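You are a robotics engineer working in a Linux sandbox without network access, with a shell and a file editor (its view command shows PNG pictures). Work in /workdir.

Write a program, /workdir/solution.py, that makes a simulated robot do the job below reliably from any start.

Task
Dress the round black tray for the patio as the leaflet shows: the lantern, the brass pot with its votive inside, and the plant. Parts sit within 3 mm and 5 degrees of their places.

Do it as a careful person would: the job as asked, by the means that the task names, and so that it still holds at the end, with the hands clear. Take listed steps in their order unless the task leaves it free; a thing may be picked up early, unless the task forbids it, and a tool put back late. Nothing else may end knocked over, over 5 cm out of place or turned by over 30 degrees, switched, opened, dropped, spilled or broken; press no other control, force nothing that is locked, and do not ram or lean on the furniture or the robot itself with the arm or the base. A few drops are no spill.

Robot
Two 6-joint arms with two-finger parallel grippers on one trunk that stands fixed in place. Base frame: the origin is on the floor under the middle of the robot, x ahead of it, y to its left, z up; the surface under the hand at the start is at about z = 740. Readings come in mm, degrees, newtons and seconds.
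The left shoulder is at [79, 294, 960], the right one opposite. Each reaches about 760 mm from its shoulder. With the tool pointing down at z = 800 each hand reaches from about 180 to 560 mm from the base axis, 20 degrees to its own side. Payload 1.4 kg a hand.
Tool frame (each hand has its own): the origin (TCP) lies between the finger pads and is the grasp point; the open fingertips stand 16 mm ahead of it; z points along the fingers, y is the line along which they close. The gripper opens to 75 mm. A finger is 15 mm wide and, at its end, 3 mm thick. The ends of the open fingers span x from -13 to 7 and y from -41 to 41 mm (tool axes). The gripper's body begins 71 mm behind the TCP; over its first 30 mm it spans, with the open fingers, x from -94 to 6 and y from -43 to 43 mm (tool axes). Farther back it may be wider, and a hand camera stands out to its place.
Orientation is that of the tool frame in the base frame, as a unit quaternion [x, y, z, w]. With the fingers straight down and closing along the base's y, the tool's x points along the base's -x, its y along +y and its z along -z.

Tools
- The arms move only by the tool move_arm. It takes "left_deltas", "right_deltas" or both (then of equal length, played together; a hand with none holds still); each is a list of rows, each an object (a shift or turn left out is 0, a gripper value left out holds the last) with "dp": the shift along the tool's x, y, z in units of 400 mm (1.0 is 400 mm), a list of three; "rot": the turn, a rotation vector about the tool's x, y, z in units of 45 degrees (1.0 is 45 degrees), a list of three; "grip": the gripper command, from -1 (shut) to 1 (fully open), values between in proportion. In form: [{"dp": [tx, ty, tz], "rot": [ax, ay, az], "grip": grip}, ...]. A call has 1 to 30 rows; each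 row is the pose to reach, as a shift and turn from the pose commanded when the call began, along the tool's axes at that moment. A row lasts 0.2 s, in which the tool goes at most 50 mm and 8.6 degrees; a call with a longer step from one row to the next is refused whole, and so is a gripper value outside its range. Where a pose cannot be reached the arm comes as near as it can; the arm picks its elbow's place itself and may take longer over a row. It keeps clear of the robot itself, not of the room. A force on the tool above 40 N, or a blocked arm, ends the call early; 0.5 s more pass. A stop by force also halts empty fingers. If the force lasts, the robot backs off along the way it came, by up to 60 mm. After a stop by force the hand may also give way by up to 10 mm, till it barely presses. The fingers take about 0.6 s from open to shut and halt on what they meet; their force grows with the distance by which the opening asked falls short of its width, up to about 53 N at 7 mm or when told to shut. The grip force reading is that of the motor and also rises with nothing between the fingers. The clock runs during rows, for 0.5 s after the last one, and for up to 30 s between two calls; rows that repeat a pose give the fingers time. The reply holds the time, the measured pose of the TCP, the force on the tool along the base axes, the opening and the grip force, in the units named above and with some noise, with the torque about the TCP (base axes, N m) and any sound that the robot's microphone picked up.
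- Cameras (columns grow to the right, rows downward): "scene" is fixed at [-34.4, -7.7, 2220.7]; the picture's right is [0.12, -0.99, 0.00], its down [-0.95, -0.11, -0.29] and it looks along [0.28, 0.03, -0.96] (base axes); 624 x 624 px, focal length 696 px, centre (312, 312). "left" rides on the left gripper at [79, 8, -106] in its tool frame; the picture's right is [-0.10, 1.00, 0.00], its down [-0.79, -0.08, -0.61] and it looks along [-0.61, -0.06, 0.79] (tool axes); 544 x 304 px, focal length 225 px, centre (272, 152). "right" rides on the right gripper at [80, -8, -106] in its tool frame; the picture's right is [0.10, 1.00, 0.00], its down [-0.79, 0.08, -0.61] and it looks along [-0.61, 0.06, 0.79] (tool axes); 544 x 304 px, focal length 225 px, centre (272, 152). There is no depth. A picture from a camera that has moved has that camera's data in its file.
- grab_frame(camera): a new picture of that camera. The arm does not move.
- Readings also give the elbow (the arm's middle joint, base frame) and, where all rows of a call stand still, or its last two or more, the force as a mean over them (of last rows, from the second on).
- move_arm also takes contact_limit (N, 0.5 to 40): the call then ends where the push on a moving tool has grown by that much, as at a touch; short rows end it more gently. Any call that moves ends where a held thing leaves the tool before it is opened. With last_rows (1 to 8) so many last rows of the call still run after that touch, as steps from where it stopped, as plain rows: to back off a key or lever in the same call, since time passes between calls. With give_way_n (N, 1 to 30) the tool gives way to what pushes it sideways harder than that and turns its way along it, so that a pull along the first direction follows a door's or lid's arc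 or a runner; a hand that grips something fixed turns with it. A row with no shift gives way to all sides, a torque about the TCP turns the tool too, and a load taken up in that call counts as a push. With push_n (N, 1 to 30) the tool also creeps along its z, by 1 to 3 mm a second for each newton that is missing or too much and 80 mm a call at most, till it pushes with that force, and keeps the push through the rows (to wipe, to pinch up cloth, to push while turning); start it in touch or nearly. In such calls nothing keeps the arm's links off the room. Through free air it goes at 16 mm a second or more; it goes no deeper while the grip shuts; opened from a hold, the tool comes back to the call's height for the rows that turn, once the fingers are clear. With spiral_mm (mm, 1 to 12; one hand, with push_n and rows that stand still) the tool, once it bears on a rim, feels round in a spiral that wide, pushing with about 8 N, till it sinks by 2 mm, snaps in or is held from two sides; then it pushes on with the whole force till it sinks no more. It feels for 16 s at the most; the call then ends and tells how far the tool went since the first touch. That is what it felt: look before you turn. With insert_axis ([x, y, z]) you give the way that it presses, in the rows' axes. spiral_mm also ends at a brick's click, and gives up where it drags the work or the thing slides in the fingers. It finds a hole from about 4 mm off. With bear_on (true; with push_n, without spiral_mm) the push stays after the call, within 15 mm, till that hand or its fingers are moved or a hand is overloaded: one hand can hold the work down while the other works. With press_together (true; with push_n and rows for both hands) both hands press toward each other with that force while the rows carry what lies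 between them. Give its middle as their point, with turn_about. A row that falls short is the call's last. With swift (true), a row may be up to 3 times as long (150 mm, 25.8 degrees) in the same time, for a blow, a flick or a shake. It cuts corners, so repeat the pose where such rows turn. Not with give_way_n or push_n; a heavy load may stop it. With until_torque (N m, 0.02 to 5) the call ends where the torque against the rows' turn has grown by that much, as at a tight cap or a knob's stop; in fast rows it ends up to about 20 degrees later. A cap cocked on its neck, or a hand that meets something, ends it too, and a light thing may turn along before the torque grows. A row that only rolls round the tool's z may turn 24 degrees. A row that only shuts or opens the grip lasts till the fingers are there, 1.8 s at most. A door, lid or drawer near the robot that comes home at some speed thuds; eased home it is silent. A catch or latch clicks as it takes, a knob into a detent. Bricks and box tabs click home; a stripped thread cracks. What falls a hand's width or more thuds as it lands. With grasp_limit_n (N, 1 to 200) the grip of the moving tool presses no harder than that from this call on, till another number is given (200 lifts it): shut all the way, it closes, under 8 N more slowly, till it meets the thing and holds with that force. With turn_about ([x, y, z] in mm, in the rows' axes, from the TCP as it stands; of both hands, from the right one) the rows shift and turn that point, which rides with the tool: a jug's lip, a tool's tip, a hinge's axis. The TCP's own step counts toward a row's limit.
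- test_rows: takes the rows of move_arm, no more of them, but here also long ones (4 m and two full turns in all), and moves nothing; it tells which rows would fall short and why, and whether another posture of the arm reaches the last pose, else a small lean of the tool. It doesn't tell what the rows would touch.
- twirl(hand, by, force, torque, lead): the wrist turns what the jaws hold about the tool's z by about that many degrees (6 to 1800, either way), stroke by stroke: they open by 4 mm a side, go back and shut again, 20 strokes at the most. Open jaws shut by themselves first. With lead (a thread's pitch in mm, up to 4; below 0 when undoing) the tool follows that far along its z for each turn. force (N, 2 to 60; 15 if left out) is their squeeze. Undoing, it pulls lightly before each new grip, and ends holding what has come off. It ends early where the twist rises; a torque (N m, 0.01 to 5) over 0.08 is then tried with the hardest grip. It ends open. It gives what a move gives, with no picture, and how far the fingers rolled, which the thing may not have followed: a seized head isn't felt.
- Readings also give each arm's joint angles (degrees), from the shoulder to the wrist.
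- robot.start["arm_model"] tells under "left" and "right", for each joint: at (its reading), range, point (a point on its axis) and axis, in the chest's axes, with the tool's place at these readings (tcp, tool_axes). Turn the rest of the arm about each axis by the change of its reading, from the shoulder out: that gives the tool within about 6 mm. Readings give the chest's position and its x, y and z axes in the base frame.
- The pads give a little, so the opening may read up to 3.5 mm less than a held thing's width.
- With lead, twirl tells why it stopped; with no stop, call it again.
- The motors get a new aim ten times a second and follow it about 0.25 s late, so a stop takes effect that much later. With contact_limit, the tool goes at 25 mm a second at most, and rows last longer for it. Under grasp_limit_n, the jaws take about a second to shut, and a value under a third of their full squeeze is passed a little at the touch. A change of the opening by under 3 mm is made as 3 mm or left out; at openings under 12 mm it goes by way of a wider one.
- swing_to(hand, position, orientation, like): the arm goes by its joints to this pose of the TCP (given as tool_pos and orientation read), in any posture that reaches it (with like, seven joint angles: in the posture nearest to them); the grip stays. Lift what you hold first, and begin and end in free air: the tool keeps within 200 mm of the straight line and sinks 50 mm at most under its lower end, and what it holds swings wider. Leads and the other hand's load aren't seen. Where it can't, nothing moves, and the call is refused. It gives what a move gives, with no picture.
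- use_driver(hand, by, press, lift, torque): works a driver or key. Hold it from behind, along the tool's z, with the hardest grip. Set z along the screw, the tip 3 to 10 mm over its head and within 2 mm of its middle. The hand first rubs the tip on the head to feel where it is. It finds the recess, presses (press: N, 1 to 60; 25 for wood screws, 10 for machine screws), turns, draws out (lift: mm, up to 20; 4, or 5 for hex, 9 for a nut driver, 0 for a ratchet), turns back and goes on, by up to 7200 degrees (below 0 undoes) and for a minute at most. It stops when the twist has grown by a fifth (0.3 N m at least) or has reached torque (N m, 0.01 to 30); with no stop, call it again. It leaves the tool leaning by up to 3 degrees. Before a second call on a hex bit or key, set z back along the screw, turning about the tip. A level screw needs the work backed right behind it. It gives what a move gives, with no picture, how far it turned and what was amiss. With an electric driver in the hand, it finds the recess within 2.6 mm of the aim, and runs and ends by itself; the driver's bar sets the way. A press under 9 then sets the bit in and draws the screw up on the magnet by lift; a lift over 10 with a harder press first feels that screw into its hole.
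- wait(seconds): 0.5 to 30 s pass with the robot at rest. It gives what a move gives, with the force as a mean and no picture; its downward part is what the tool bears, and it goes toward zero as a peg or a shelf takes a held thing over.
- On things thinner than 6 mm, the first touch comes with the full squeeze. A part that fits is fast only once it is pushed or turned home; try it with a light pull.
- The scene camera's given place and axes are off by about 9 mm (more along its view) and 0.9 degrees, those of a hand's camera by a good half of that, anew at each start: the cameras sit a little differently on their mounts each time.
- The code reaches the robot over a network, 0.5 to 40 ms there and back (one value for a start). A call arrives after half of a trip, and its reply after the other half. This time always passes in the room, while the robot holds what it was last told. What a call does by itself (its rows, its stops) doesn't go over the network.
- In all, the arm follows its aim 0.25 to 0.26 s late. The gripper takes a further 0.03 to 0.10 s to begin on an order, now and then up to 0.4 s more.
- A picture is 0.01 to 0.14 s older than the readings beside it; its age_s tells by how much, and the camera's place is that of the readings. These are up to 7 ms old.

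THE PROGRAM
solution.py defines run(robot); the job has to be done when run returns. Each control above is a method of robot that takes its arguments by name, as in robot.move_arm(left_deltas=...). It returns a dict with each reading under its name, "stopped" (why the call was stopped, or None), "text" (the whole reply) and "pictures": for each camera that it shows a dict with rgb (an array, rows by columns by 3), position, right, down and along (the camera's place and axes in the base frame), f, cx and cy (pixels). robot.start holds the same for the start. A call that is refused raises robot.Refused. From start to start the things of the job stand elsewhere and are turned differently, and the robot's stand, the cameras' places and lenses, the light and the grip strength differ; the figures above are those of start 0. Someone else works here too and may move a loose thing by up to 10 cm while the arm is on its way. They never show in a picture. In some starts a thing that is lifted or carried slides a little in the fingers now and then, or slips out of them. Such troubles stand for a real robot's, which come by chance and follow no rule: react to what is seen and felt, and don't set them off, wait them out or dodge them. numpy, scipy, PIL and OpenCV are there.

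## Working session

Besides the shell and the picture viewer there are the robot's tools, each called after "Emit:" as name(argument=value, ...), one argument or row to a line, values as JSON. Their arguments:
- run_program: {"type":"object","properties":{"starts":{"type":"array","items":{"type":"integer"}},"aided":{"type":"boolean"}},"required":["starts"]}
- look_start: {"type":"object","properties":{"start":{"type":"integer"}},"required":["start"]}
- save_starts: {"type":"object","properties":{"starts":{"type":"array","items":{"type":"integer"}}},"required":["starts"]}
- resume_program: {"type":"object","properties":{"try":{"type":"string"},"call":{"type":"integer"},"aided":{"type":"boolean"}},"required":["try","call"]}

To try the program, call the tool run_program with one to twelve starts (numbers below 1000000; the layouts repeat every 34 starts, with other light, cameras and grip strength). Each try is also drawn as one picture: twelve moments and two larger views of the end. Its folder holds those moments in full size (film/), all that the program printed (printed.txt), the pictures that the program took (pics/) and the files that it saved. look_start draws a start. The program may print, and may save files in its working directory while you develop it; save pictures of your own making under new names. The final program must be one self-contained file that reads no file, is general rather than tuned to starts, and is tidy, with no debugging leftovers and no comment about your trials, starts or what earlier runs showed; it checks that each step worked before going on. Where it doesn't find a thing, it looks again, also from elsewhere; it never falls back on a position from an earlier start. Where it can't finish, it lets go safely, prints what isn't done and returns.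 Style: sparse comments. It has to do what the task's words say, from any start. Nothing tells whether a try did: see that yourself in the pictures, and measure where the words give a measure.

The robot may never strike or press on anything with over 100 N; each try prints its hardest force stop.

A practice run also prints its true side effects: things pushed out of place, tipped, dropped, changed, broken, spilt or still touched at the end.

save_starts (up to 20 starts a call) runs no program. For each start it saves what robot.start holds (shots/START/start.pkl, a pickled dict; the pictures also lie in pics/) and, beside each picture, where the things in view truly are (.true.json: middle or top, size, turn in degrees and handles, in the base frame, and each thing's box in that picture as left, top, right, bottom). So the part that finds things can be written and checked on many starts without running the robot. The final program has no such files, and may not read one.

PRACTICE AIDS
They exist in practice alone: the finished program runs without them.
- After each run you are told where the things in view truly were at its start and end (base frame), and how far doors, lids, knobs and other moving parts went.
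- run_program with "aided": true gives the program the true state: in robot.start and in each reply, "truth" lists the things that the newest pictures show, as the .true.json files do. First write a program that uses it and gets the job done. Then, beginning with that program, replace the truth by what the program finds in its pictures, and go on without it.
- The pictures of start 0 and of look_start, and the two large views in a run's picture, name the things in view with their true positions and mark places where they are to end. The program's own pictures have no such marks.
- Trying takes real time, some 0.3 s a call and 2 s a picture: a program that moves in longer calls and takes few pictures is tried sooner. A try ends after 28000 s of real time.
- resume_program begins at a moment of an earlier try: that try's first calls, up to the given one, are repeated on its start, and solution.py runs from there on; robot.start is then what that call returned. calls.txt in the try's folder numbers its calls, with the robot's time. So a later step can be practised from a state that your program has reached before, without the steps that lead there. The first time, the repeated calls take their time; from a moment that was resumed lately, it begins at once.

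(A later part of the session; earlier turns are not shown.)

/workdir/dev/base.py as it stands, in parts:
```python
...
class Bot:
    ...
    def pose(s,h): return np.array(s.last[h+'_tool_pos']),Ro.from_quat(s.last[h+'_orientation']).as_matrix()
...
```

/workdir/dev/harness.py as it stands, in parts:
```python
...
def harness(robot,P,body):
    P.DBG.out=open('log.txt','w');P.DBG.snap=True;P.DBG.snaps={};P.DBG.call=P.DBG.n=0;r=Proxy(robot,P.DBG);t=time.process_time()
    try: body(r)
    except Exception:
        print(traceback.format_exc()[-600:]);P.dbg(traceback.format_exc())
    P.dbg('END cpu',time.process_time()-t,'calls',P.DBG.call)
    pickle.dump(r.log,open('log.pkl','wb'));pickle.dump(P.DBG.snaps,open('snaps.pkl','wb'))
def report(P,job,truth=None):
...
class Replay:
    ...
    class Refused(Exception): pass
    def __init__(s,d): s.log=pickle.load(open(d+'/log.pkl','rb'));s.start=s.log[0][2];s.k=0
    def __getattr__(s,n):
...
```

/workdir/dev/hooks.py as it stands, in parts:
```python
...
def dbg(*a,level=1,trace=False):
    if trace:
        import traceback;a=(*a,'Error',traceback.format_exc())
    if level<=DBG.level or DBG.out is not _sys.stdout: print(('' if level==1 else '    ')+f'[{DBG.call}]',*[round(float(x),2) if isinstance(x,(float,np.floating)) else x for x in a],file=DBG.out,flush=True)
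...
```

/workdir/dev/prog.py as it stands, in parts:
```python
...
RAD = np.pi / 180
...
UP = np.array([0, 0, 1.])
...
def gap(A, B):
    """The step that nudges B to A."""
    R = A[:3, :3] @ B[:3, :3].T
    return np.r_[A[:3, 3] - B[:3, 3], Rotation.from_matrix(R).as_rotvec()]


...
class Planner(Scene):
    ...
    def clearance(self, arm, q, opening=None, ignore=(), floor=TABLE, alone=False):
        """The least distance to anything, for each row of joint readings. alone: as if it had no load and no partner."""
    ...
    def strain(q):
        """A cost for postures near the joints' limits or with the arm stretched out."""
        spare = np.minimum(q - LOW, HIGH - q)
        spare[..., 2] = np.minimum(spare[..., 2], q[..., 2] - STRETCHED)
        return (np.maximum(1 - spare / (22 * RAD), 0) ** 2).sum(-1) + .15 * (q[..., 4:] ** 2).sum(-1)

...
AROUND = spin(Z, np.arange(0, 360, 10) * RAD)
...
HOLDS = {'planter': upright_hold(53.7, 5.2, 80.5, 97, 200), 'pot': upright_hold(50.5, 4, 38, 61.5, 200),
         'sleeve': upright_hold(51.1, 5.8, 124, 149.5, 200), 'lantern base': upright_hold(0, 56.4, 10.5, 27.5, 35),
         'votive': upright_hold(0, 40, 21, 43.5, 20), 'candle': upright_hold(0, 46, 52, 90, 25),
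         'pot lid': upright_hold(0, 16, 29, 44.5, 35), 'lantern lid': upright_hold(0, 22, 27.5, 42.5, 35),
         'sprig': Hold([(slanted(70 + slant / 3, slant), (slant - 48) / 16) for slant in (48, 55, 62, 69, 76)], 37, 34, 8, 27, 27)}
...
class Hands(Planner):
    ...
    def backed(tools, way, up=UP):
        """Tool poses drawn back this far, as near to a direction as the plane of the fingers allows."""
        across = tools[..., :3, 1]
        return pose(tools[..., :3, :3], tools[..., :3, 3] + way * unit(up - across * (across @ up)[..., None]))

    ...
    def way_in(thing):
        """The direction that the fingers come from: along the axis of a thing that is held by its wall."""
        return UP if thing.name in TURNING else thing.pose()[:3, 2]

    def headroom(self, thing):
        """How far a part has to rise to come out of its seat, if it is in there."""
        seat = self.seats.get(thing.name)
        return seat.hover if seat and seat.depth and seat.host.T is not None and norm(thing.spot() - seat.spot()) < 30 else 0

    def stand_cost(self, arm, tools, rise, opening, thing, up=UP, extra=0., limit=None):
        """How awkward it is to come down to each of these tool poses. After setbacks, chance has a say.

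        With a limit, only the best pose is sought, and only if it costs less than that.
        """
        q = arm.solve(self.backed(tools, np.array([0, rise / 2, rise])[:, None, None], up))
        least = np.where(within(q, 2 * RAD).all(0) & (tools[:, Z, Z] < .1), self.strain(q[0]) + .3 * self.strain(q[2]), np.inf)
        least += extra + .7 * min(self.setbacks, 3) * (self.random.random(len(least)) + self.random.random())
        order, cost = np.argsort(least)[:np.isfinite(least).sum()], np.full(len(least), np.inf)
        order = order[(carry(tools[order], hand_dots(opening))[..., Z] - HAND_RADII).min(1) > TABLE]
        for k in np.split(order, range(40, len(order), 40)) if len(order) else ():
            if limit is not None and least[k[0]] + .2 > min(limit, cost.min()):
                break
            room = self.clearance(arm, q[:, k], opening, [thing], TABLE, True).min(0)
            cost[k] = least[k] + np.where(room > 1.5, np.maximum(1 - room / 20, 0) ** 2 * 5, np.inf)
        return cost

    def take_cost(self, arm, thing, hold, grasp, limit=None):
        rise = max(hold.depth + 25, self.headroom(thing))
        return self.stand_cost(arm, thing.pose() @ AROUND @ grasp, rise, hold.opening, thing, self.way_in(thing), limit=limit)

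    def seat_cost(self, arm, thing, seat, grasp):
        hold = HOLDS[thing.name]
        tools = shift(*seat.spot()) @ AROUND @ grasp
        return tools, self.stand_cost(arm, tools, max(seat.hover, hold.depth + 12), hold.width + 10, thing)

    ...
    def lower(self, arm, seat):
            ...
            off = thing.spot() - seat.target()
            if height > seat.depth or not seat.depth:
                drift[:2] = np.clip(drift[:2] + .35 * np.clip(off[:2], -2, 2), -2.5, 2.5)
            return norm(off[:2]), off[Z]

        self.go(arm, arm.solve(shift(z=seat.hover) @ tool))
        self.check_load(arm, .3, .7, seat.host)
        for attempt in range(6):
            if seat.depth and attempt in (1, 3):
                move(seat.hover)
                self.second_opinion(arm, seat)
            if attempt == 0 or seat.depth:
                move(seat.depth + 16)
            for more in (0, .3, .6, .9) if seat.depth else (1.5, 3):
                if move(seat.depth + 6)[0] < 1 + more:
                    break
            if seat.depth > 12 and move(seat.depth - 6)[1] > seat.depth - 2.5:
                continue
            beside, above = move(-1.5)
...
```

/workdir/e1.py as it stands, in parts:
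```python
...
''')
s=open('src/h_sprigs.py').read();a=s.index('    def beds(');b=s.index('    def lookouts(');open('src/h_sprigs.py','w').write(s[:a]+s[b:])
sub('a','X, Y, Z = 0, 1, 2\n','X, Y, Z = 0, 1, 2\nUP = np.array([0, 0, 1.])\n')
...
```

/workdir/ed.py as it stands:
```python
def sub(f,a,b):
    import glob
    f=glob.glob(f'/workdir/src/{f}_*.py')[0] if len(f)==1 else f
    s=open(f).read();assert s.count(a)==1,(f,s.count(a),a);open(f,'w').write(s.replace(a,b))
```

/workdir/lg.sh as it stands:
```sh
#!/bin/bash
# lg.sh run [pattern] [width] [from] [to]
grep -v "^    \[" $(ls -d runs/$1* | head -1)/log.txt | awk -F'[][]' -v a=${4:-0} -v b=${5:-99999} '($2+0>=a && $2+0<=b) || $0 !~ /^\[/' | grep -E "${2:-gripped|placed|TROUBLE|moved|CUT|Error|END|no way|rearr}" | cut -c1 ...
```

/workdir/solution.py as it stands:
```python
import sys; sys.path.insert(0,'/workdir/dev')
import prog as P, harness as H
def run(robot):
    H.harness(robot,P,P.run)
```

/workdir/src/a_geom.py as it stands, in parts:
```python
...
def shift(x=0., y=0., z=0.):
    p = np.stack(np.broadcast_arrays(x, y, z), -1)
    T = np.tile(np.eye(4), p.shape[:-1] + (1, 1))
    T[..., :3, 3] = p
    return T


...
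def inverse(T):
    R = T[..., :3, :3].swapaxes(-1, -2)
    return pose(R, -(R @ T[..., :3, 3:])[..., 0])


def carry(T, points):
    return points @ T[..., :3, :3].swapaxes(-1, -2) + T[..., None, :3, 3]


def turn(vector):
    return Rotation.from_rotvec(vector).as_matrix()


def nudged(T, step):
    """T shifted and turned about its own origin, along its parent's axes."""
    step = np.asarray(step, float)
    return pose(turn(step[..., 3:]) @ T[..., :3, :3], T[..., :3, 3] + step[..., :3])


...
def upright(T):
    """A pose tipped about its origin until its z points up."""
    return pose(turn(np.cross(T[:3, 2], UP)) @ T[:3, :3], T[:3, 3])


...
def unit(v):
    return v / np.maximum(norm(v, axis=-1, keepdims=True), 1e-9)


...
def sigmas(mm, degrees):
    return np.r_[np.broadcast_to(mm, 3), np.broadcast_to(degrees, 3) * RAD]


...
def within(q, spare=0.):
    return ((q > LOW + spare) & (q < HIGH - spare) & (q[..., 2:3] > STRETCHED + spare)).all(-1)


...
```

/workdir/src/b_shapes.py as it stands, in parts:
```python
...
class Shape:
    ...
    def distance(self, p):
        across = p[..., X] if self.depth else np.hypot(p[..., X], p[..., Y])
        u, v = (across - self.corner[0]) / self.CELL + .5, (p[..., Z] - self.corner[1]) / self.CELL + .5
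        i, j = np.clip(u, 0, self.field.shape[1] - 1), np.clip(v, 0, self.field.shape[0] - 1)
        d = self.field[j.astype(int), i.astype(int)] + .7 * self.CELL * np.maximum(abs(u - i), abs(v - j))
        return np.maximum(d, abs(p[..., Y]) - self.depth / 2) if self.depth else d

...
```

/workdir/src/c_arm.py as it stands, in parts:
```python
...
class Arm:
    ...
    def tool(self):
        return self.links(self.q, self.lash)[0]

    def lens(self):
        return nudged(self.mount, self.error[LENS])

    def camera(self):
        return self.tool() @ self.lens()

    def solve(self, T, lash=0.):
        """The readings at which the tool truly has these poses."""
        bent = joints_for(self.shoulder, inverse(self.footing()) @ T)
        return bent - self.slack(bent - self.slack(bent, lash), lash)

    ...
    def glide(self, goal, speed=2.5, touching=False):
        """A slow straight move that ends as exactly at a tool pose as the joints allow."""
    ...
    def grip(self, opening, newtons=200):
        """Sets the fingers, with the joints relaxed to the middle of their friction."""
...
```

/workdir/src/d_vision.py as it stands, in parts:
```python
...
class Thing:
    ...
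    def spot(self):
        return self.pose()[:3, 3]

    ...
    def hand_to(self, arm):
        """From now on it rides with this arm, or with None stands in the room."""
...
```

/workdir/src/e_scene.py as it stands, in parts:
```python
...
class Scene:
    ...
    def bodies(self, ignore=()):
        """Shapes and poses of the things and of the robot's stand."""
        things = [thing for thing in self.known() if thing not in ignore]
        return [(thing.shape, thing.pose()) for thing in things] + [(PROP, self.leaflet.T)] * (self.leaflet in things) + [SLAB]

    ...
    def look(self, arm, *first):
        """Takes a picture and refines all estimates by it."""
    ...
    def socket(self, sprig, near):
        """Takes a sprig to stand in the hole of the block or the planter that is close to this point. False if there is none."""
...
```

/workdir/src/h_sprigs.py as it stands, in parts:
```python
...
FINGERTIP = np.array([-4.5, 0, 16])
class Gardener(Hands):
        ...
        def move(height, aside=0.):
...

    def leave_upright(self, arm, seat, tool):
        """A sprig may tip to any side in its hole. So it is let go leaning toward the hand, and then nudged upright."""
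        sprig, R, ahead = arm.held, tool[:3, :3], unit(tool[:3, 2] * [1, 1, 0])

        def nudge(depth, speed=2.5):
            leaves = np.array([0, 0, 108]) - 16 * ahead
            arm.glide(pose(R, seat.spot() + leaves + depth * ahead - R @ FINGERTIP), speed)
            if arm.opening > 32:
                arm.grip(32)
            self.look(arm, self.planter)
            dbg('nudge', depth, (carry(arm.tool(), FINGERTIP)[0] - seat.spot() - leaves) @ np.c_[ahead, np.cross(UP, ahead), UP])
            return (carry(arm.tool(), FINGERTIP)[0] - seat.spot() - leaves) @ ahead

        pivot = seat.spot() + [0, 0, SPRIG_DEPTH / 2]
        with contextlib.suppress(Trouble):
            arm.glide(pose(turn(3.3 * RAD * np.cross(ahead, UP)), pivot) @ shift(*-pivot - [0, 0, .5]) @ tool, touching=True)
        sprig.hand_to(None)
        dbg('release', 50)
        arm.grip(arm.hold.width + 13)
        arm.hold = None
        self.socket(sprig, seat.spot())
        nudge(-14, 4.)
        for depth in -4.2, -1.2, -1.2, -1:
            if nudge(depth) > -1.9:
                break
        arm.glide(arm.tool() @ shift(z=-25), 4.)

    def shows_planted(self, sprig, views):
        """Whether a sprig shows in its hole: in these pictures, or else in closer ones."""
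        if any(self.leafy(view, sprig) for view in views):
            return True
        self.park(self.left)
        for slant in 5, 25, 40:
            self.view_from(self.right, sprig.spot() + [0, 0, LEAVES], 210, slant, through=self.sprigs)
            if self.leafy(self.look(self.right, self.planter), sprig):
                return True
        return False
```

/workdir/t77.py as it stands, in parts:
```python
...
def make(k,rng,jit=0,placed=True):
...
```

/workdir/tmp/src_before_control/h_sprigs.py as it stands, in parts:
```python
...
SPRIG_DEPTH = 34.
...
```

```bash
cd /workdir; ./lg.sh 031_start209 "look|TROUB|choose|at grasp" 150 199 242; cat > t102.py <<'E'
from t77 import *
rng=np.random.default_rng(1)
for k,gp in((33,[1.69,-.57,.16,-.27,-2.7,-.47]),(5,[-.15,-.3,-.55,0,-2.02,0])):
    job=make(k,rng,placed=False)
    for n,s in list(job.seats.items())[:6]: job.parts[n].T=shift(*s.spot());job.placed[job.parts[n]]=s
    lid,seat=job.parts['pot lid'],job.seats['pot lid']
    for g,_ in HOLDS['pot lid'].grasps[2:8]:
        o=''
        for arm in job.arms:
          for G in (g,inverse(nudged(inverse(g),np.array(gp)*sigmas(1,1)))):
            c=job.seat_cost(arm,lid,seat,G)[1];o+=f' {arm.name[0]} {np.isfinite(c).sum()} {c.min():.2f}'
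        print(k,round(np.arccos(-g[2,2])/RAD),o)
E
python t102.py
```

```text
[200] look 88 left vote:90/90 leat:16/100 tray:54/76 lane:78/79 pott:73/100 cane:56/95
[200] choose votive left 2.12 pitch 16.0
[200] choose votive left 2.12 pitch 16.0
[202] look 89 left vote:90/90 tray:51/84 leat:65/71 lane:121/88 cane:85/93 slee:48/81
[204] look 90 left vote:71/94 tray:52/63 leat:56/73 lane:116/92 cane:118/89 slee:37/78
[206] look 91 left tray:42/74 leat:39/74 cane:135/81 lane:80/95 slee:29/79
[206] TROUBLE Trouble('the votive is not where it was')
[210] look 92 left vote:90/89 leat:23/100 tray:73/77 lane:86/84 pott:116/97 cane:52/90
[210] choose votive left 3.0 pitch 16.0
[210] choose votive left 3.53 pitch 16.0
[212] look 93 left vote:89/92 tray:68/85 leat:56/95 lane:171/85 cane:84/90 slee:26/92 sprg:14/71
[214] look 94 left vote:68/91 tray:58/81 leat:48/92 lane:153/82 cane:119/81 slee:24/92 sprg:14/64
[216] look 95 left tray:47/68 leat:35/91 cane:133/77 lane:130/81 slee:14/100 sprg:14/43
[216] TROUBLE Trouble('the votive is not where it was')
[220] look 96 left vote:90/94 leat:23/100 tray:71/72 lane:86/85 pott:116/98 cane:53/89
[220] choose votive left 4.17 pitch 16.0
[220] choose votive left 5.19 pitch 16.0
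[222] look 97 left vote:89/98 tray:56/88 leat:66/77 lane:134/84 cane:87/83 slee:43/79
[224] look 98 left vote:67/93 tray:53/68 leat:54/74 lane:117/92 cane:126/90 slee:38/79
[226] look 99 left tray:42/57 leat:38/71 cane:136/79 lane:77/99 slee:31/81
[226] TROUBLE Trouble('the votive is not where it was')
[230] look 100 left vote:90/91 leat:24/100 tray:72/79 lane:86/77 pott:113/97 cane:55/87
[230] choose votive left 7.12 pitch 24.0
[230] choose votive left 5.57 pitch 16.0
[232] look 101 left vote:96/95 leat:57/98 tray:75/80 lane:216/81 cane:92/87 sprg:14/79 sprg:14/57
[234] look 102 left vote:83/90 leat:43/100 tray:62/77 cane:124/86 lane:190/75 sprg:14/86 sprg:14/64
[236] look 103 left vote:60/75 leat:29/100 tray:43/81 cane:134/82 lane:160/73 sprg:14/71 sprg:14/64
[236] at grasp [ 0.26 -0.46  0.76 -0.04  0.03  0.04]
[240] look 104 left vote:41/73 leat:58/90 tray:42/81 cane:139/78 lane:160/75 sprg:14/79 sprg:14/64
[242] look 105 left vote:71/80 leat:60/98 tray:57/79 cane:127/83 lane:184/74 sprg:14/86 sprg:14/64
33 15  l 17 0.17 l 15 0.20 r 3 1.16 r 3 0.86
33 0  l 23 0.02 l 19 0.02 r 0 inf r 1 2.10
33 8  l 23 0.00 l 23 0.01 r 0 inf r 0 inf
33 16  l 23 0.00 l 23 0.00 r 6 0.24 r 0 inf
33 24  l 21 0.00 l 21 0.00 r 13 0.00 r 12 0.00
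33 32  l 21 0.00 l 21 0.00 r 14 0.00 r 14 0.00
5 15  l 16 0.18 l 15 0.20 r 4 1.14 r 4 1.04
5 0  l 24 0.01 l 18 0.02 r 0 inf r 0 inf
5 8  l 23 0.00 l 24 0.00 r 0 inf r 0 inf
5 16  l 22 0.00 l 22 0.00 r 10 0.08 r 0 inf
5 24  l 21 0.00 l 22 0.00 r 14 0.00 r 14 0.00
5 32  l 20 0.00 l 20 0.00 r 16 0.00 r 15 0.00
```

```bash
cd /workdir; python - <<'E'
import cv2,numpy as np
ims=[cv2.imread(f'runs/031_start209/v{c}.jpg')[60:460,300:800] for c in (204,206,216,226,236,240)]
cv2.imwrite('tmp/m.png',np.vstack([np.hstack(ims[k:k+3]) for k in (0,3)]))
E
grep -n "def track" -A48 src/e_scene.py | cut -c1-200; cat >> t102.py <<'E'
arm=job.right;g=HOLDS['pot lid'].grasps[4][0]
tools=shift(*seat.spot())@AROUND@g;q=arm.solve(job.backed(tools,np.array([0,21,42.])[:,None,None]))
for k in range(0,36,3): print(k*10,np.round(q[0,k]/RAD),np.round(q[2,k]/RAD),within(q[:,k],2*RAD),np.round(job.clearance(arm,np.nan_to_num(q[:,k]),26,[lid],TABLE,True)))
print(LOW/RAD,HIGH/RAD,STRETCHED/RAD)
E
python t102.py | tail -13
```

```text
108:    def track(self, view, thing, follow=False):
109-        """Refines the estimates by one thing's outline. follow: also if it has moved a little."""
110-        arm = view.arm
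111-        T, J = self.relative(arm, thing)
112-        if norm(T[:3, 3]) > 700 or not len(view.visible(thing.shape, T)):
113-            return None
114-        S, others = J @ self.belief.P @ J.T, self.in_front(arm, thing)
115-        fit, moved = view.fit(thing.shape, T, S, others, thing.shaded), None
116-        axes = both(arm.camera())
117-        for content, *slip in (SLIDES if thing.holder else SHOVES) if follow and fit and fit.count >= 24 else ():
118-            if fit.match < content / (1 + (thing is self.tray)):
119-                again = view.fit(thing.shape, T, S + axes.T @ thing.spread(*slip) @ axes, others, thing.shaded)
120-                if again and again.match > max(.6, fit.match + (1 - content) / 2 + 3 / fit.count) and again.count > .7 * fit.count:
121-                    dbg('moved', thing.name, fit.match, again.match, gap(again.T, fit.T) / sigmas(1, 1))
122-                    fit, moved = again, slip
123-        for slide in (-8, 8, -16, 16) if follow and thing.shape.tip and fit and fit.count >= 20 and fit.match < .8 else ():
124-            slip = 4 * abs(thing.pose()[:3, 2]), 0
125-            again = view.fit(thing.shape, T @ shift(z=slide), S + axes.T @ thing.spread(*slip) @ axes, others)
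126-            if again and again.match > max(.87, fit.match + .12 + 2 / fit.count) and again.count > .9 * fit.count:
127-                dbg('moved along', slide, fit.count, fit.match, again.count, again.match, gap(again.T, fit.T) / sigmas(1, 1))
128-                fit, moved = again, (4 * slip[0] + 1, 1)
129-        if moved:
130-            thing.loosen(*moved)
131-        view.fits[thing] = fit
132-        if fit and fit.match > .45:
133-            self.absorb(fit, lambda: self.relative(arm, thing), sigmas((.2, .2, .4), .35))
134-            thing.missed = 0
135-        elif fit and fit.count >= 30 and fit.match < .25 and not self.covered(thing):
136-            thing.missed += 1
137-        return fit
138-
139-    def revisit(self, views, thing):
140-        """Tracks a newly found thing in earlier pictures."""
141-        for view in views:
142-            arm = view.arm
143-            now = arm.q, arm.lash
144-            arm.moved(view.q)
145-            arm.lash = view.lash
146-            self.track(view, thing)
147-            view.camera = arm.camera()
148-            arm.moved(now[0])
149-            arm.lash = now[1]
150-
151-    def colours(self, view):
152-        if not hasattr(view, 'masks'):
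153-            view.masks = view.colours(self.wood.get(view.arm, 235 * WOOD))
154-        return view.masks
155-
156-    def learn_wood(self, views):
0 [nan nan nan nan nan nan] [nan nan nan nan nan nan] [False False False] [92. 92. 92.]
30 [nan nan nan nan nan nan] [nan nan nan nan nan nan] [False False False] [92. 92. 92.]
60 [nan nan nan nan nan nan] [nan nan nan nan nan nan] [False False False] [92. 92. 92.]
90 [nan nan nan nan nan nan] [nan nan nan nan nan nan] [False False False] [92. 92. 92.]
120 [nan nan nan nan nan nan] [nan nan nan nan nan nan] [False False False] [92. 92. 92.]
150 [ 57.  70.  23.  91.   9. -93.] [nan nan nan nan nan nan] [False False False] [29. 92. 92.]
180 [  56.   66.   31.   91.    7. -124.] [nan nan nan nan nan nan] [False False False] [18. 92. 92.]
210 [  56.   64.   34.   92.    4. -154.] [nan nan nan nan nan nan] [False False False] [21. 36. 92.]
240 [ 54.  64.  35.  93.  -0. 175.] [nan nan nan nan nan nan] [False False False] [35. 41. 92.]
270 [ 53.  65.  34.  92.  -4. 144.] [nan nan nan nan nan nan] [False False False] [35. 39. 92.]
300 [ 53.  67.  29.  91.  -7. 113.] [nan nan nan nan nan nan] [False False False] [35. 92. 92.]
330 [53. 72. 18. 92. -7. 83.] [nan nan nan nan nan nan] [False False False] [21. 92. 92.]
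[-130.   -84.     7.   -85.5  -85.5 -115. ] [130.  114.  171.   85.5  85.5 115. ] 29.000000000000004
```

View /workdir/tmp/m.png

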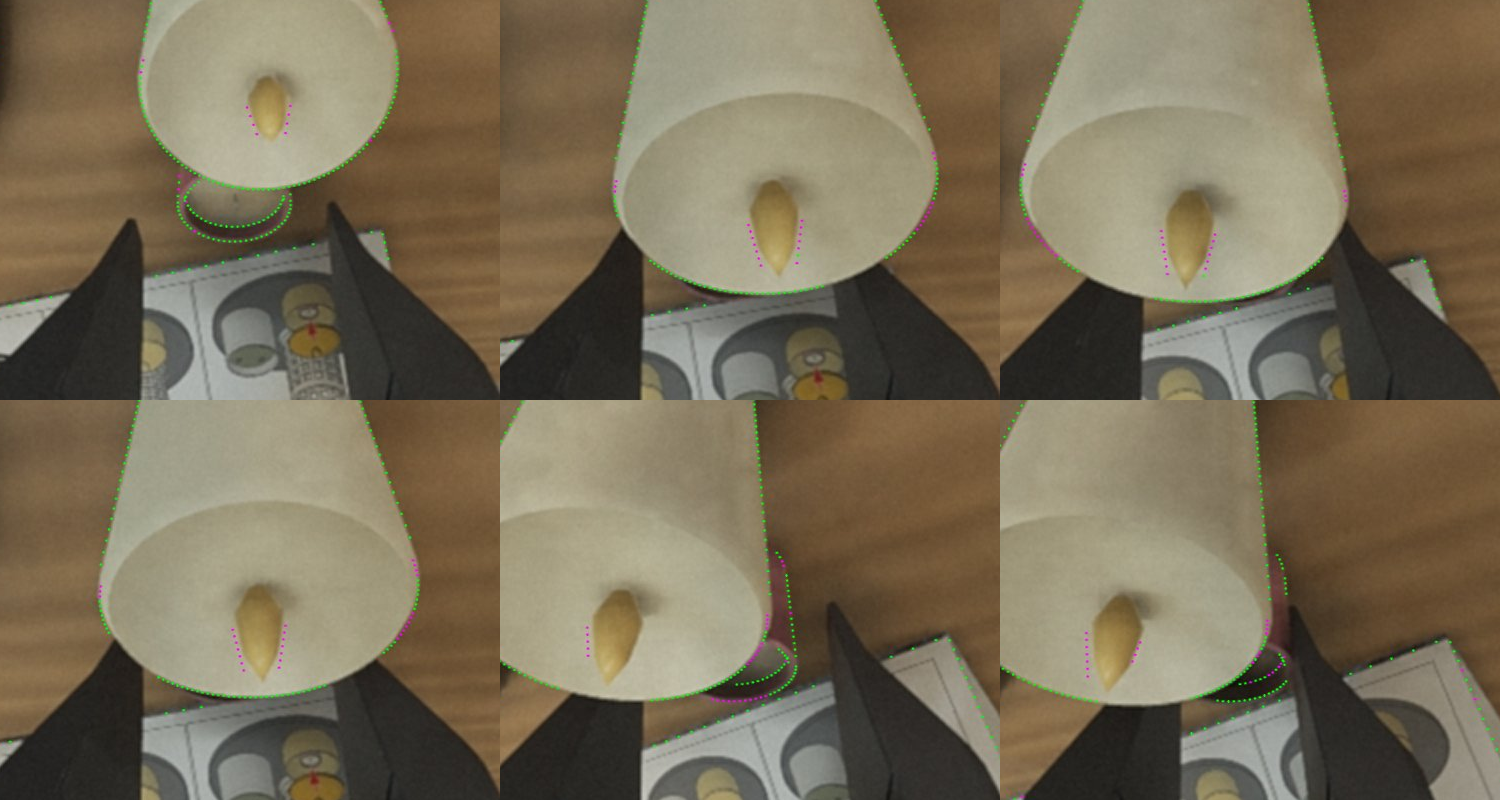

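```bash
cd /workdir; cat >> t102.py <<'E'
g=HOLDS['pot lid'].grasps[5][0]
for G in (g,inverse(nudged(inverse(g),np.array(gp)*sigmas(1,1)))):
  tools=shift(*seat.spot())@AROUND@G;q=arm.solve(job.backed(tools,np.array([0,21,42.])[:,None,None]));c=job.seat_cost(arm,lid,seat,G)[1]
  for k in (0,2,4,8,10,12,14): print(k*10,np.round(q[0,k]/RAD),np.round(q[2,k]/RAD),within(q[:,k],2*RAD),np.round(job.clearance(arm,np.nan_to_num(q[:,k]),26,[lid],TABLE,True)),c[k],job.strain(q[0,k]))
E
python t102.py | tail -14
```

```text
0 [ 55.  60.  42.  72. -13.  55.] [ 55.  63.  26.  85. -13.  55.] [ True  True False] [35. 42. 44.] inf 0.4529535881449951
20 [55. 57. 48. 65. -9. 35.] [55. 58. 36. 76. -9. 34.] [ True  True  True] [34. 40. 42.] 0.30555061385503757 0.08646108500722917
40 [55. 56. 51. 61. -4. 15.] [55. 56. 40. 71. -4. 15.] [ True  True  True] [35. 40. 40.] 0.10684337499464835 0.010908618325071602
80 [ 54.  56.  50.  63.   7. -24.] [ 54.  57.  39.  73.   7. -24.] [ True  True  True] [35. 41. 42.] 0.16997139317717036 0.03351953261635983
100 [ 54.  58.  46.  68.  12. -44.] [ 54.  60.  32.  79.  12. -44.] [ True  True  True] [35. 43. 44.] 0.5535556089810857 0.20215222287628884
120 [ 54.  62.  38.  76.  15. -65.] [nan nan nan nan nan nan] [ True  True False] [35. 45. 92.] inf 0.8643756648365915
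140 [ 54.  68.  26.  88.  17. -86.] [nan nan nan nan nan nan] [False False False] [32. 92. 92.] inf 2.9423922672294345
0 [ 55.  63.  37.  76. -11.  54.] [nan nan nan nan nan nan] [ True False False] [31. 43. 92.] inf 0.8832187177055542
20 [55. 61. 41. 70. -7. 34.] [55. 65. 23. 84. -7. 34.] [ True  True False] [29. 44. 42.] inf 0.3616790053721376
40 [55. 60. 43. 67. -3. 15.] [55. 62. 28. 79. -3. 15.] [ True  True False] [31. 43. 44.] inf 0.162931067782269
80 [ 55.  60.  43.  68.   6. -24.] [ 55.  63.  27.  81.   6. -24.] [ True  True False] [34. 44. 44.] inf 0.21996738618398795
100 [ 55.  62.  40.  72.  10. -44.] [ 55.  68.  17.  88.  10. -44.] [ True  True False] [34. 44. 38.] inf 0.5264553116890556
120 [ 55.  64.  34.  79.  13. -64.] [nan nan nan nan nan nan] [ True False False] [34. 40. 92.] inf 1.2673381328081788
140 [ 55.  69.  25.  88.  15. -85.] [nan nan nan nan nan nan] [False False False] [34. 92. 92.] inf 2.9826424262813536
```

```bash
cd /workdir; python - <<'E'
from ed import sub
s=open('src/h_sprigs.py').read()
a=s.index('    def leave_upright');b=s.index('    def shows_planted')
s=s[:a]+'''    def leave_upright(self, arm, seat, tool):
        """A sprig may tip to any side in its hole. So it is let go leaning toward the hand, and then nudged upright."""
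        sprig, ahead, drift = arm.held, unit(tool[:3, 2] * [1, 1, 0]), np.zeros(3)

        def fork(depth):
            """The tool pose in which the half-shut fingertips are this deep in the leaves of an upright sprig."""
            return pose(tool[:3, :3], seat.spot() + [0, 0, 108] + (depth - 16) * ahead) @ shift(*-FINGERTIP)

        pivot = seat.spot() + [0, 0, SPRIG_DEPTH / 2]
        with contextlib.suppress(Trouble):
            arm.glide(pose(turn(3.3 * RAD * np.cross(ahead, UP)), pivot) @ shift(*-pivot - [0, 0, .5]) @ tool, touching=True)
        sprig.hand_to(None)
        dbg('release', 50)
        arm.grip(arm.hold.width + 13)
        arm.hold = None
        self.socket(sprig, seat.spot())
        arm.glide(fork(-14), 4.)
        arm.grip(32)
        self.look(arm, self.planter)
        for depth in -3.5, .2, .2, .2:
            arm.glide(shift(*-drift) @ fork(depth))
            self.look(arm, self.planter)
            off = gap(arm.tool() @ shift(*FINGERTIP), fork(depth) @ shift(*FINGERTIP))[:3]
            dbg('nudge', depth, off @ np.c_[ahead, np.cross(UP, ahead), UP] + [depth, 0, 0])
            if depth + off @ ahead > -.7:
                break
            drift += .6 * np.clip(off, -2.5, 2.5)
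        arm.glide(arm.tool() @ shift(z=-25), 4.)

'''+s[b:]
open('src/h_sprigs.py','w').write(s)
sub('g','self.strain(q[0]) + .3 * self.strain(q[2])','self.strain(q[0]) + .7 * self.strain(q[2])')
sub('g','''        rise = max(hold.depth + 25, self.headroom(thing))
        return self.stand_cost(arm, thing.pose() @ AROUND @ grasp, rise, hold.opening, thing, self.way_in(thing), limit=limit)
''','''        """How awkward a grasp is from each side, counting also what would hide the thing from the camera."""
        tools, rise = thing.pose() @ AROUND @ grasp, max(hold.depth + 25, self.headroom(thing))
        sight = carry(tools, np.outer([.25, .4, .55, .7, .85], arm.lens()[:3, 3]))
        hidden = np.min([shape.distance(carry(inverse(T), sight)) for shape, T in self.bodies([thing])], (0, 2)) < 3
        return self.stand_cost(arm, tools, rise, hold.opening, thing, self.way_in(thing), 4. * hidden, limit)
''')
sub('g','''            if seat.depth and attempt in (1, 3):
                move(seat.hover)
''','''            if seat.depth and attempt in ((0, 2, 4) if thing.name == 'pot lid' else (1, 3)):
                move(seat.hover)
''')
E
grep -n "def bodies" -A12 src/e_scene.py; python - <<'E'
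s=open('/workdir/dev/harness.py').read()
s=s.replace("    pickle.dump(r.log,open('log.pkl','wb'));","    pickle.dump([(n,k,{'truth':x.get('truth')}) for n,k,x in r.log],open('truth.pkl','wb'))\n    pickle.dump(r.log,open('log.pkl','wb'));")
open('/workdir/dev/harness.py','w').write(s)
E
sed -i "s#d+'/log.pkl'#d+'/truth.pkl'#" t87.py t90.py; python build.py dev; python t102.py | head -12
```

```text
34:    def bodies(self, ignore=()):
35-        """Shapes and poses of the things and of the robot's stand."""
36-        things = [thing for thing in self.known() if thing not in ignore]
37-        return [(thing.shape, thing.pose()) for thing in things] + [(PROP, self.leaflet.T)] * (self.leaflet in things) + [SLAB]
38-
39-    def other(self, arm):
40-        return self.right if arm is self.left else self.left
41-
42-    def look(self, arm, *first):
43-        """Takes a picture and refines all estimates by it."""
44-        picture = self.robot.grab_frame(camera=arm.name)['pictures'][arm.name]
45-        axes = Rotation.from_matrix(np.transpose([picture[k] for k in ('right', 'down', 'along')])).as_matrix()
46-        arm.moved(joints_for(arm.shoulder, pose(axes, picture['position']) @ inverse(arm.mount)))
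33 15  l 17 0.25 l 15 0.29 r 3 1.56 r 3 1.33
33 0  l 23 0.02 l 19 0.03 r 0 inf r 1 3.07
33 8  l 23 0.00 l 23 0.01 r 0 inf r 0 inf
33 16  l 23 0.00 l 23 0.00 r 6 0.48 r 0 inf
33 24  l 21 0.00 l 21 0.00 r 13 0.00 r 12 0.00
33 32  l 21 0.00 l 21 0.00 r 14 0.00 r 14 0.00
5 15  l 16 0.28 l 15 0.30 r 4 1.69 r 4 1.56
5 0  l 24 0.02 l 18 0.02 r 0 inf r 0 inf
5 8  l 23 0.00 l 24 0.00 r 0 inf r 0 inf
5 16  l 22 0.00 l 22 0.00 r 10 0.18 r 0 inf
5 24  l 21 0.00 l 22 0.00 r 14 0.00 r 14 0.00
5 32  l 20 0.00 l 20 0.00 r 16 0.00 r 15 0.00
```

```bash
cd /workdir; export OMP_NUM_THREADS=1 OPENBLAS_NUM_THREADS=1; (timeout 560 python t77.py 1 $(seq 0 16) > tmp/o1.txt 2>&1 & timeout 560 python t77.py 1 $(seq 17 33) > tmp/o2.txt 2>&1; wait); cat tmp/o[12].txt | cut -c1-200
```

```text
0 9 240 OK OK r1.5 OK r1.7 OK
1 16 292 r0.4 OK r1.0 OK r3.7 OK r6.6 OK
2 9 264 OK r1.0 OK r1.1 OK r1.7 OK
3 16 291 r1.7 OK r2.4 OK r2.6 OK r3.4 OK
4 7 248 OK OK r2.4 OK r2.4 OK
5 9 266 OK r1.2 OK r2.5 OK r3.0 OK
6 13 285 r1.4 OK r1.6 OK r1.6 OK r2.1 OK
7 8 240 OK OK r1.8 OK r2.8 OK
8 12 259 OK r0.8 OK r1.1 OK r3.7 OK
9 12 266 OK r2.2 OK r2.4 OK r2.9 OK
10 16 268 OK r1.9 OK r2.1 OK r4.6 OK
11 12 266 OK r2.4 OK r3.0 OK r23.3A OK
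12 21 289 r1.7 OK r1.7 OK r2.7 OK r2.5 OK
13 12 263 OK r1.5 OK r1.8 OK r1.9 OK
14 17 288 r1.8 OK r2.9 OK r5.7 OK r5.2 OK
15 15 281 r1.3 OK r2.3 OK r2.2 OK r5.4 OK
16 18 248 OK OK r1.9 OK r3.3 OK
Traceback (most recent call last):
  File "/workdir/t77.py", line 3, in <module>
    from t55 import *
  File "/workdir/t55.py", line 3, in <module>
    from t53 import *
  File "/workdir/t53.py", line 5, in <module>
    import harness as H,t48
  File "/workdir/t48.py", line 5, in <module>
    DBG.level=0;DBG.draw=False
    ^^^
NameError: name 'DBG' is not defined
```

```bash
cd /workdir; export OMP_NUM_THREADS=1 OPENBLAS_NUM_THREADS=1; timeout 560 python t77.py 1 $(seq 17 33) 2>&1 | cut -c1-200; python build.py dev; wc -l dev/prog.py dev/final.py
```

```text
17 13 263 OK r1.0 OK r1.0 OK r1.1 OK
18 15 290 r0.8 OK r1.9 OK r2.2 OK r5.3 OK
19 9 239 OK r1.6 OK r1.8 OK OK
20 9 242 OK OK r1.5 OK r1.7 OK
21 15 292 r2.5 OK r3.1 OK r3.3 OK r4.0 OK
22 13 264 OK r1.5 OK r1.9 OK r4.7 OK
23 19 295 r2.5 OK r3.4 OK r3.4 OK r5.5 OK
24 12 262 OK r2.4 OK r2.9 OK r6.2 OK
25 15 287 r0.9 OK r0.9 OK r1.6 OK r4.1 OK
26 11 263 OK r1.7 OK r2.2 OK r6.0 OK
27 8 222 OK OK r2.0 OK OK
28 12 261 OK r0.8 OK r0.8 OK r2.3 OK
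29 8 219 OK OK r3.4 OK OK
30 10 236 OK r2.2 OK r3.8 OK OK
31 18 264 OK r2.1 OK r2.3 OK r7.5 OK
32 9 242 OK OK r2.3 OK r2.8 OK
33 23 290 r0.4 OK r2.2 OK r2.1 OK r2.9 OK
  2358 dev/prog.py
  2287 dev/final.py
  4645 total
```

```bash
cd /workdir; sed -n 110,210p src/a_geom.py; cat src/d_vision.py
```

```text
def grid(*axes):
    return [a.ravel() for a in np.meshgrid(*axes, indexing='ij')]


# ---------------------------------------------------------------- kinematics

OFFSET, UPPER, FORE, WRIST, CRANK = 20., 264., 252.24, 74., 13.76 * RAD
TCP = np.array([44., 0., 166.3])
LOW = np.array([-130, -84, 7, -85.5, -85.5, -115]) * RAD
HIGH = np.array([130, 114, 171, 85.5, 85.5, 115]) * RAD
STRETCHED = 29 * RAD


def chain(shoulder, q):
    """The tool's pose, and a point on and the axis of each joint."""
    swing = spin(Z, q[..., 0])
    out, side, up = (swing[..., :3, k] for k in range(3))
    pitch = q[..., 1] + q[..., 2] + q[..., 3]
    points = [shoulder + 0 * out, shoulder + OFFSET * out]
    for length, a in ((UPPER, q[..., 1]), (FORE, q[..., 1] + q[..., 2] - CRANK), (WRIST, pitch)):
        points.append(points[-1] + length * (out * np.sin(a)[..., None] + up * np.cos(a)[..., None]))
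    link = swing @ spin(Y, pitch)
    T = link @ spin(X, -q[..., 4]) @ spin(Z, q[..., 5])
    T[..., :3, 3] = points[-1] + T[..., :3, :3] @ TCP
    axes = [up, side, side, side, -link[..., :3, 0], T[..., :3, 2]]
    return T, np.stack(points + points[-1:], -2), np.stack(axes, -2)


def joints_for(shoulder, T):
    """Joint angles for tool poses; NaN where they are too far."""
    w = T[..., :3, 3] - T[..., :3, :3] @ TCP - shoulder
    swing = np.arctan2(w[..., Y], w[..., X])
    M = spin(Z, -swing) @ T
    pitch = np.arctan2(M[..., 0, 2], M[..., 2, 2]) % (2 * np.pi)
    u = np.hypot(w[..., X], w[..., Y]) - OFFSET - WRIST * np.sin(pitch)
    v = w[..., Z] - WRIST * np.cos(pitch)
    c = (u * u + v * v - UPPER ** 2 - FORE ** 2) / (2 * UPPER * FORE)
    bend = np.arccos(np.where(abs(c) <= 1, c, np.nan))
    lift = np.arctan2(u, v) - np.arctan2(FORE * np.sin(bend), UPPER + FORE * c)
    return np.stack([swing, lift, bend + CRANK, pitch - lift - bend - CRANK,
                     np.arcsin(np.clip(M[..., 1, 2], -1, 1)), np.arctan2(M[..., 1, 0], M[..., 1, 1])], -1)


def within(q, spare=0.):
    return ((q > LOW + spare) & (q < HIGH - spare) & (q[..., 2:3] > STRETCHED + spare)).all(-1)


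def load_lever(points, axes, spot):
    """Torque at each joint (N m) from one kilogram at this spot."""
    return (np.cross(spot[..., None, :] - points, [0, 0, -9.8e-3]) * axes).sum(-1)


def own_weight(points, axes):
    p = [points[..., k, :] for k in range(5)]
    lumps = ((1.2, (p[1] + p[2]) / 2, 2), (1., (p[2] + p[3]) / 2, 3), (.5, p[3], 3), (.9, p[4] + 60 * axes[..., 5, :], 5))
    return sum(kg * load_lever(points, axes, spot) * (np.arange(6) < last) for kg, spot, last in lumps)


class Belief:
    """The joint covariance of all that is estimated. Each owner takes its corrections by nudge()."""

    def __init__(self):
        self.P = np.zeros((0, 0))
        self.owners = []

    def add(self, owner, sigma):
        self.owners.append(owner)
        self.P = block_diag(self.P, np.diag(np.square(sigma)))
        return np.arange(len(self.P) - len(sigma), len(self.P))

    def reset(self, index, sigma):
        self.P[index] = self.P[:, index] = 0
        self.loosen(index, sigma)

    def loosen(self, index, sigma):
        self.P[index, index] += np.square(sigma)

    def remap(self, index, J):
        self.P[index] = J @ self.P
        self.P[:, index] = self.P @ J.T

    def fuse(self, measure, H):
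        """measure() gives what is still unexplained and its Jacobian; H is its information."""
        total = np.zeros(len(self.P))
        for _ in range(3):
            left, J = measure()
            PJ = self.P @ J.T
            gain = PJ @ np.linalg.solve(np.eye(len(H)) + H @ J @ PJ, H)
            step = gain @ (left + J @ total) - total
            total += step
            for owner in self.owners:
                owner.nudge(step[owner.index])
        self.P -= gain @ PJ.T
        self.P = (self.P + self.P.T) / 2


# ---------------------------------------------------------------- seeing

WOOD = np.array([.56, .44, .31])


class Thing:
    """A thing and its pose: in the room, or in the tool frame of the arm that holds it."""

    def __init__(self, belief, name):
        self.belief, self.name, self.shape = belief, name, SHAPES[name]
        self.index = belief.add(self, np.zeros(6))
        self.T = self.holder = None
        self.missed, self.shaded = 0, False

    def nudge(self, step):
        if self.T is not None:
            self.T = nudged(self.T, step)

    def put(self, T, sigma):
        self.T, self.holder, self.missed, self.shaded = T, None, 0, False
        self.belief.reset(self.index, sigma)

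    def pose(self):
        return self.holder.tool() @ self.T if self.holder else self.T

    def spot(self):
        return self.pose()[:3, 3]

    def middle(self):
        return (self.pose() @ [0, 0, self.shape.height / 2, 1])[:3]

    def tilt(self):
        return np.arccos(np.clip(self.pose()[Z, Z], -1, 1))

    def jacobian(self):
        J = self.holder.jacobian(self.spot()) if self.holder else np.zeros((6, len(self.belief.P)))
        J[:, self.index] = both(self.holder.tool()) if self.holder else np.eye(6)
        return J

    def spread(self, mm, degrees, about=None):
        """The covariance of a shift and a turn about some point, along the room's axes. Fingers leave little play across them."""
        root = np.diag(sigmas(mm, degrees))
        if self.holder:
            tool = self.holder.tool()
            root, about = both(tool) * [1, .4, 1, .6, 1, .6] @ both(tool).T @ root, tool[:3, 3]
        root = lever(np.zeros(3) if about is None else self.spot() - about) @ root
        return root @ root.T

    def loosen(self, mm, degrees=0., about=None):
        axes = both(self.holder.tool()) if self.holder else np.eye(6)
        self.belief.P[np.ix_(self.index, self.index)] += axes.T @ self.spread(mm, degrees, about) @ axes

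    def hand_to(self, arm):
        """From now on it rides with this arm, or with None stands in the room."""
        T, J = self.pose(), self.jacobian()
        if arm:
            J = both(arm.tool()).T @ (J - arm.jacobian(T[:3, 3]))
            T = inverse(arm.tool()) @ T
            arm.held = self
            arm.friction.expect_load(self.shape.kg)
        elif self.holder:
            self.holder.held = None
            self.holder.friction.expect_load(0)
        self.belief.remap(self.index, J)
        self.T, self.holder = T, arm


def pixels(points):
    return points[..., :2] / np.maximum(points[..., 2:], 1.) * FOCAL + CENTRE


def sample(image, uv, how=cv2.INTER_LINEAR):
    count = uv.size // 2
    flat = np.zeros((count // 256 + 1, 256, 2), np.float32)
    flat.reshape(-1, 2)[:count] = uv.reshape(-1, 2)
    return cv2.remap(image, flat, None, how).reshape(flat.size // 2, -1)[:count].reshape(uv.shape[:-1] + image.shape[2:])


class Fit:
    """A pose in the camera frame, its information matrix and how well its edges matched."""

    def __init__(self, T, H, count, match):
        self.T, self.H, self.count, self.match = T, H, count, match


class View:
    """One picture from a hand camera."""

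    def __init__(self, rgb, arm):
        self.arm, self.rgb = arm, rgb
        self.lab = cv2.GaussianBlur(cv2.cvtColor(np.float32(rgb) / 255, cv2.COLOR_RGB2Lab), (0, 0), .7)
        self.free = np.ones((HEIGHT, WIDTH), np.uint8)
        self.depth = np.full((HEIGHT, WIDTH), 1e4, np.float32)
        self.fits = {}
        self.camera = arm.camera()

    def mask_hand(self):
        T, half = inverse(self.arm.lens()), self.arm.width / 2
        finger = np.vstack([FINGER, [[-60, 0, -60], [12, 0, -63]]]) + [0, half, 0]
        rail = np.array([[x, y, z] for x, z in ((12, -61), (17, -64), (12, -100), (-60, -100)) for y in (-half - 20, half + 20)])
        for points in (finger[[0, 1, 2, 3, 4, 5, 9, 8]], finger[[0, 5, 6, 7, 9, 8]], rail):
            for side in (1, -1):
                cv2.fillConvexPoly(self.free, cv2.convexHull(np.int32(pixels(carry(T, points * [1, side, 1])) + .5)), 0)
        self.free = cv2.erode(self.free, np.ones((7, 7), np.uint8), borderValue=0)
        self.depth *= self.free

    def mask_arm(self, arm):
        """Notes what the other arm hides."""
        centres, radii, _ = arm.balls(arm.q, arm.width)
        centres = carry(inverse(self.camera), centres)
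        for centre, radius in zip(centres, radii):
            if radius and centre[Z] > max(radius, .5 * norm(centre)):
                size = int(1.15 * radius * FOCAL * norm(centre) / centre[Z] ** 2)
                disc = cv2.circle(np.zeros_like(self.free), np.int32(pixels(centre)).tolist(), size, 1, -1) > 0
                self.depth[disc] = np.minimum(self.depth[disc], centre[Z])
        for finger in np.split(centres[radii == 0], 2):
            if (finger[:, Z] > .3 * norm(finger, axis=1)).all():
                patch = cv2.fillConvexPoly(np.zeros_like(self.free), cv2.convexHull(np.int32(pixels(finger))), 1) > 0
                self.depth[patch] = np.minimum(self.depth[patch], finger[:, Z].mean())

    def shows(self, points):
        return (points[..., Z] > 25) & (points[..., Z] < sample(self.depth, pixels(points), cv2.INTER_NEAREST))

    def slope(self, tint, blur, masked):
        """The direction in which a tint grows, faded out where it hardly does."""
        image = cv2.GaussianBlur(self.lab if tint == ANY else self.lab @ TINTS[tint], (0, 0), blur)
        g = np.stack([cv2.Sobel(image, cv2.CV_32F, 1, 0), cv2.Sobel(image, cv2.CV_32F, 0, 1)], -1) * (blur + .5) / 8
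        if tint == ANY:
            g = np.take_along_axis(g, (g * g).sum(3).argmax(2)[..., None, None], 2)[:, :, 0]
        return g / np.sqrt((g * g).sum(2, keepdims=True) + 3) * (self.free[..., None] if masked else 1)

    def score(self, edges, poses, blur):
        """How well the edges lie on the picture's, and how much of them shows, for each of many poses."""
        if len(poses) > 600:
            return np.hstack([self.score(edges, some, blur) for some in np.array_split(poses, len(poses) // 600 + 1)])
        points = carry(poses, edges[:, :3])
        uv = pixels(points)
        way = unit(pixels(carry(poses, edges[:, :3] + .2 * edges[:, 3:6])) - uv)
        total = np.zeros(uv.shape[:-1])
        for tint in np.unique(edges[:, 6]).astype(int):
            k = edges[:, 6] == tint
            g = sample(self.slope(tint, blur, not self.free.all()), uv[:, k])
            fit = g[..., 0] * way[:, k, 1] - g[..., 1] * way[:, k, 0]
            total[:, k] = np.where(edges[k, 7] == EITHER, abs(fit), fit * edges[k, 7])
        shown = self.shows(points)
        return np.array([(np.maximum(total * total * total, -.2) * shown).mean(1), shown.mean(1)])

    def visible(self, shape, T, others=(), shaded=False):
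        edges = shape.edges(T)
        edges[shaded & (edges[:, 6] == shape.fades), 6:] = ANY, EITHER
        if len(edges):
            edges = edges[self.shows(carry(T, edges[:, :3]))]
        if len(edges) and shape is not SHAPES['hand']:
            edges = edges[~shape.hides(edges[:, :3], inverse(T)[:3, 3], 2., -.8)]
        for other, there in others:
            if len(edges):
                back = inverse(there)
                edges = edges[~other.hides(carry(back @ T, edges[:, :3]), back[:3, 3], 4., 1.5)]
        return edges

    def linear(self, edges, T):
        """Each edge point's pixel, its normal there, and how a step of the pose moves it along that."""
        points = carry(T, edges[:, :3])
        uv = pixels(points)
        way = unit(pixels(carry(T, edges[:, :3] + .2 * edges[:, 3:6])) - uv)
        normal = np.c_[way[:, 1], -way[:, 0]]
        g = np.c_[normal, -(normal * points[:, :2]).sum(1) / points[:, Z]] * FOCAL / points[:, 2:]
        return uv, normal, np.c_[g, np.cross(points - T[:3, 3], g)]

    def offsets(self, edges, uv, normal, reach):
        """How far along its normal each edge point lies from the picture's edge, and that edge's strength."""
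        s = np.arange(-reach - 1, reach + 1.1, .5)
        lab = sample(self.lab, uv[:, None] + normal[:, None] * s[:, None], cv2.INTER_CUBIC)
        change, s = lab[:, 2:] - lab[:, :-2], s[2:-2]
        size = norm(change, axis=2)
        wanted = (change * TINTS[edges[:, 6].astype(int), None]).sum(2)
        wanted = np.where(edges[:, 7:] == EITHER, size, np.minimum(size, 3 * wanted * edges[:, 7:]))[:, 1:-1]
        a, b, c = size[:, :-2], size[:, 1:-1], size[:, 2:]
        peaks = np.where((b >= a) & (b >= c), np.maximum(wanted, 0), 0)
        k = np.arange(len(uv)), (np.sqrt(peaks) * np.exp(-(s / reach) ** 2)).argmax(1)
        fine = .25 * (a - c)[k] / np.minimum((a - 2 * b + c)[k], -1e-6)
        return s[k[1]] + np.clip(fine, -.5, .5), peaks[k]

    def search(self, edges, T, S, spread):
        """The best of many poses drawn from the covariance S, which is worth so many pixels."""
        random = np.random.default_rng(0)
        edges = edges[::max(1, len(edges) // 110)]
        values, axes = np.linalg.eigh(S)
        root, best, scale = axes * np.sqrt(np.maximum(values, 0)), np.zeros(6), 1.
        while spread * scale > .5:
            blur = float(np.clip(np.round(spread * scale / 4), .5, 4))
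            draws = best + scale * random.normal(size=(int(np.clip(250 * spread * scale, 300, 4000)), 6))
            draws[0] = best
            score = self.score(edges, nudged(T, draws @ root.T), blur)[0]
            best, scale = draws[(score - .003 * (draws ** 2).sum(1)).argmax()], scale * .35
        return nudged(T, root @ best)

    def fit(self, shape, T, S, others=(), shaded=False):
        """Lays a shape's edges on the picture's, starting from the pose T with the covariance S."""
        edges, start = self.visible(shape, T, others, shaded), T
        if len(edges) < 14:
            return None
        G = self.linear(edges, T)[2]
        spread = np.percentile(np.sqrt(((G @ S) * G).sum(1)), 80)
        if spread > 1:
            T = self.search(edges, T, S, spread)
            edges = self.visible(shape, T, others, shaded)
            if len(edges) < 14:
                return None
        for reach in (3, 2.5, 2, 2, 2):
            uv, normal, G = self.linear(edges, T)
            d, strength = self.offsets(edges, uv, normal, reach)
            weight = np.clip((strength - .8) / 4, 0, 1) / (1 + (d / (.28 * reach)) ** 2) ** 1.5 / .45 ** 2
            swell = edges[:, 7] * weight
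            pull, total = G.T @ swell, abs(swell).sum() + 1 / (1. if shape.tip else .15) ** 2
            H = G.T @ (G * weight[:, None]) - np.outer(pull, pull) / total
            b = G.T @ (weight * d) - pull * (swell @ d) / total
            off = gap(T, start)
            step = S @ np.linalg.solve(np.eye(6) + H @ S, b + H @ off) - off
            T, b = nudged(T, step), b - H @ step
        rest = np.linalg.solve(H + np.diag(sigmas(30, 20) ** -2), b)
        fit = Fit(T, H, len(edges), np.mean((abs(d) < .9) & (strength > 1.8)))
        fit.rest, fit.edges = rest, edges
        fit.d, fit.weight, fit.G = d, weight, G  # dbg
        return fit

    def colours(self, wood):
        """Masks of the parts' colours, with the light's cast taken out by the table's colour."""
        h, s, v = cv2.split(cv2.cvtColor(cv2.GaussianBlur(np.float32(self.rgb), (0, 0), .8) * np.float32(WOOD / wood), cv2.COLOR_RGB2HSV))
        masks = {'black': (v < .42) & (s < .3), 'white': (v > .38) & (s < .22),
                 'cream': (v > .42) & (s > .09) & (s < .36) & (h > 36) & (h < 70),
                 'brass': (h > 24) & (h < 62) & ((s > .62) | (h > 43) & (s > .35)),
                 'pink': ((h > 320) | (h < 24)) & (s > .14),
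                 'moss': (h > 54) & (h < 115) & (s > .15) & (v < .55)}
        return {name: np.uint8(mask) * self.free for name, mask in masks.items()}
```

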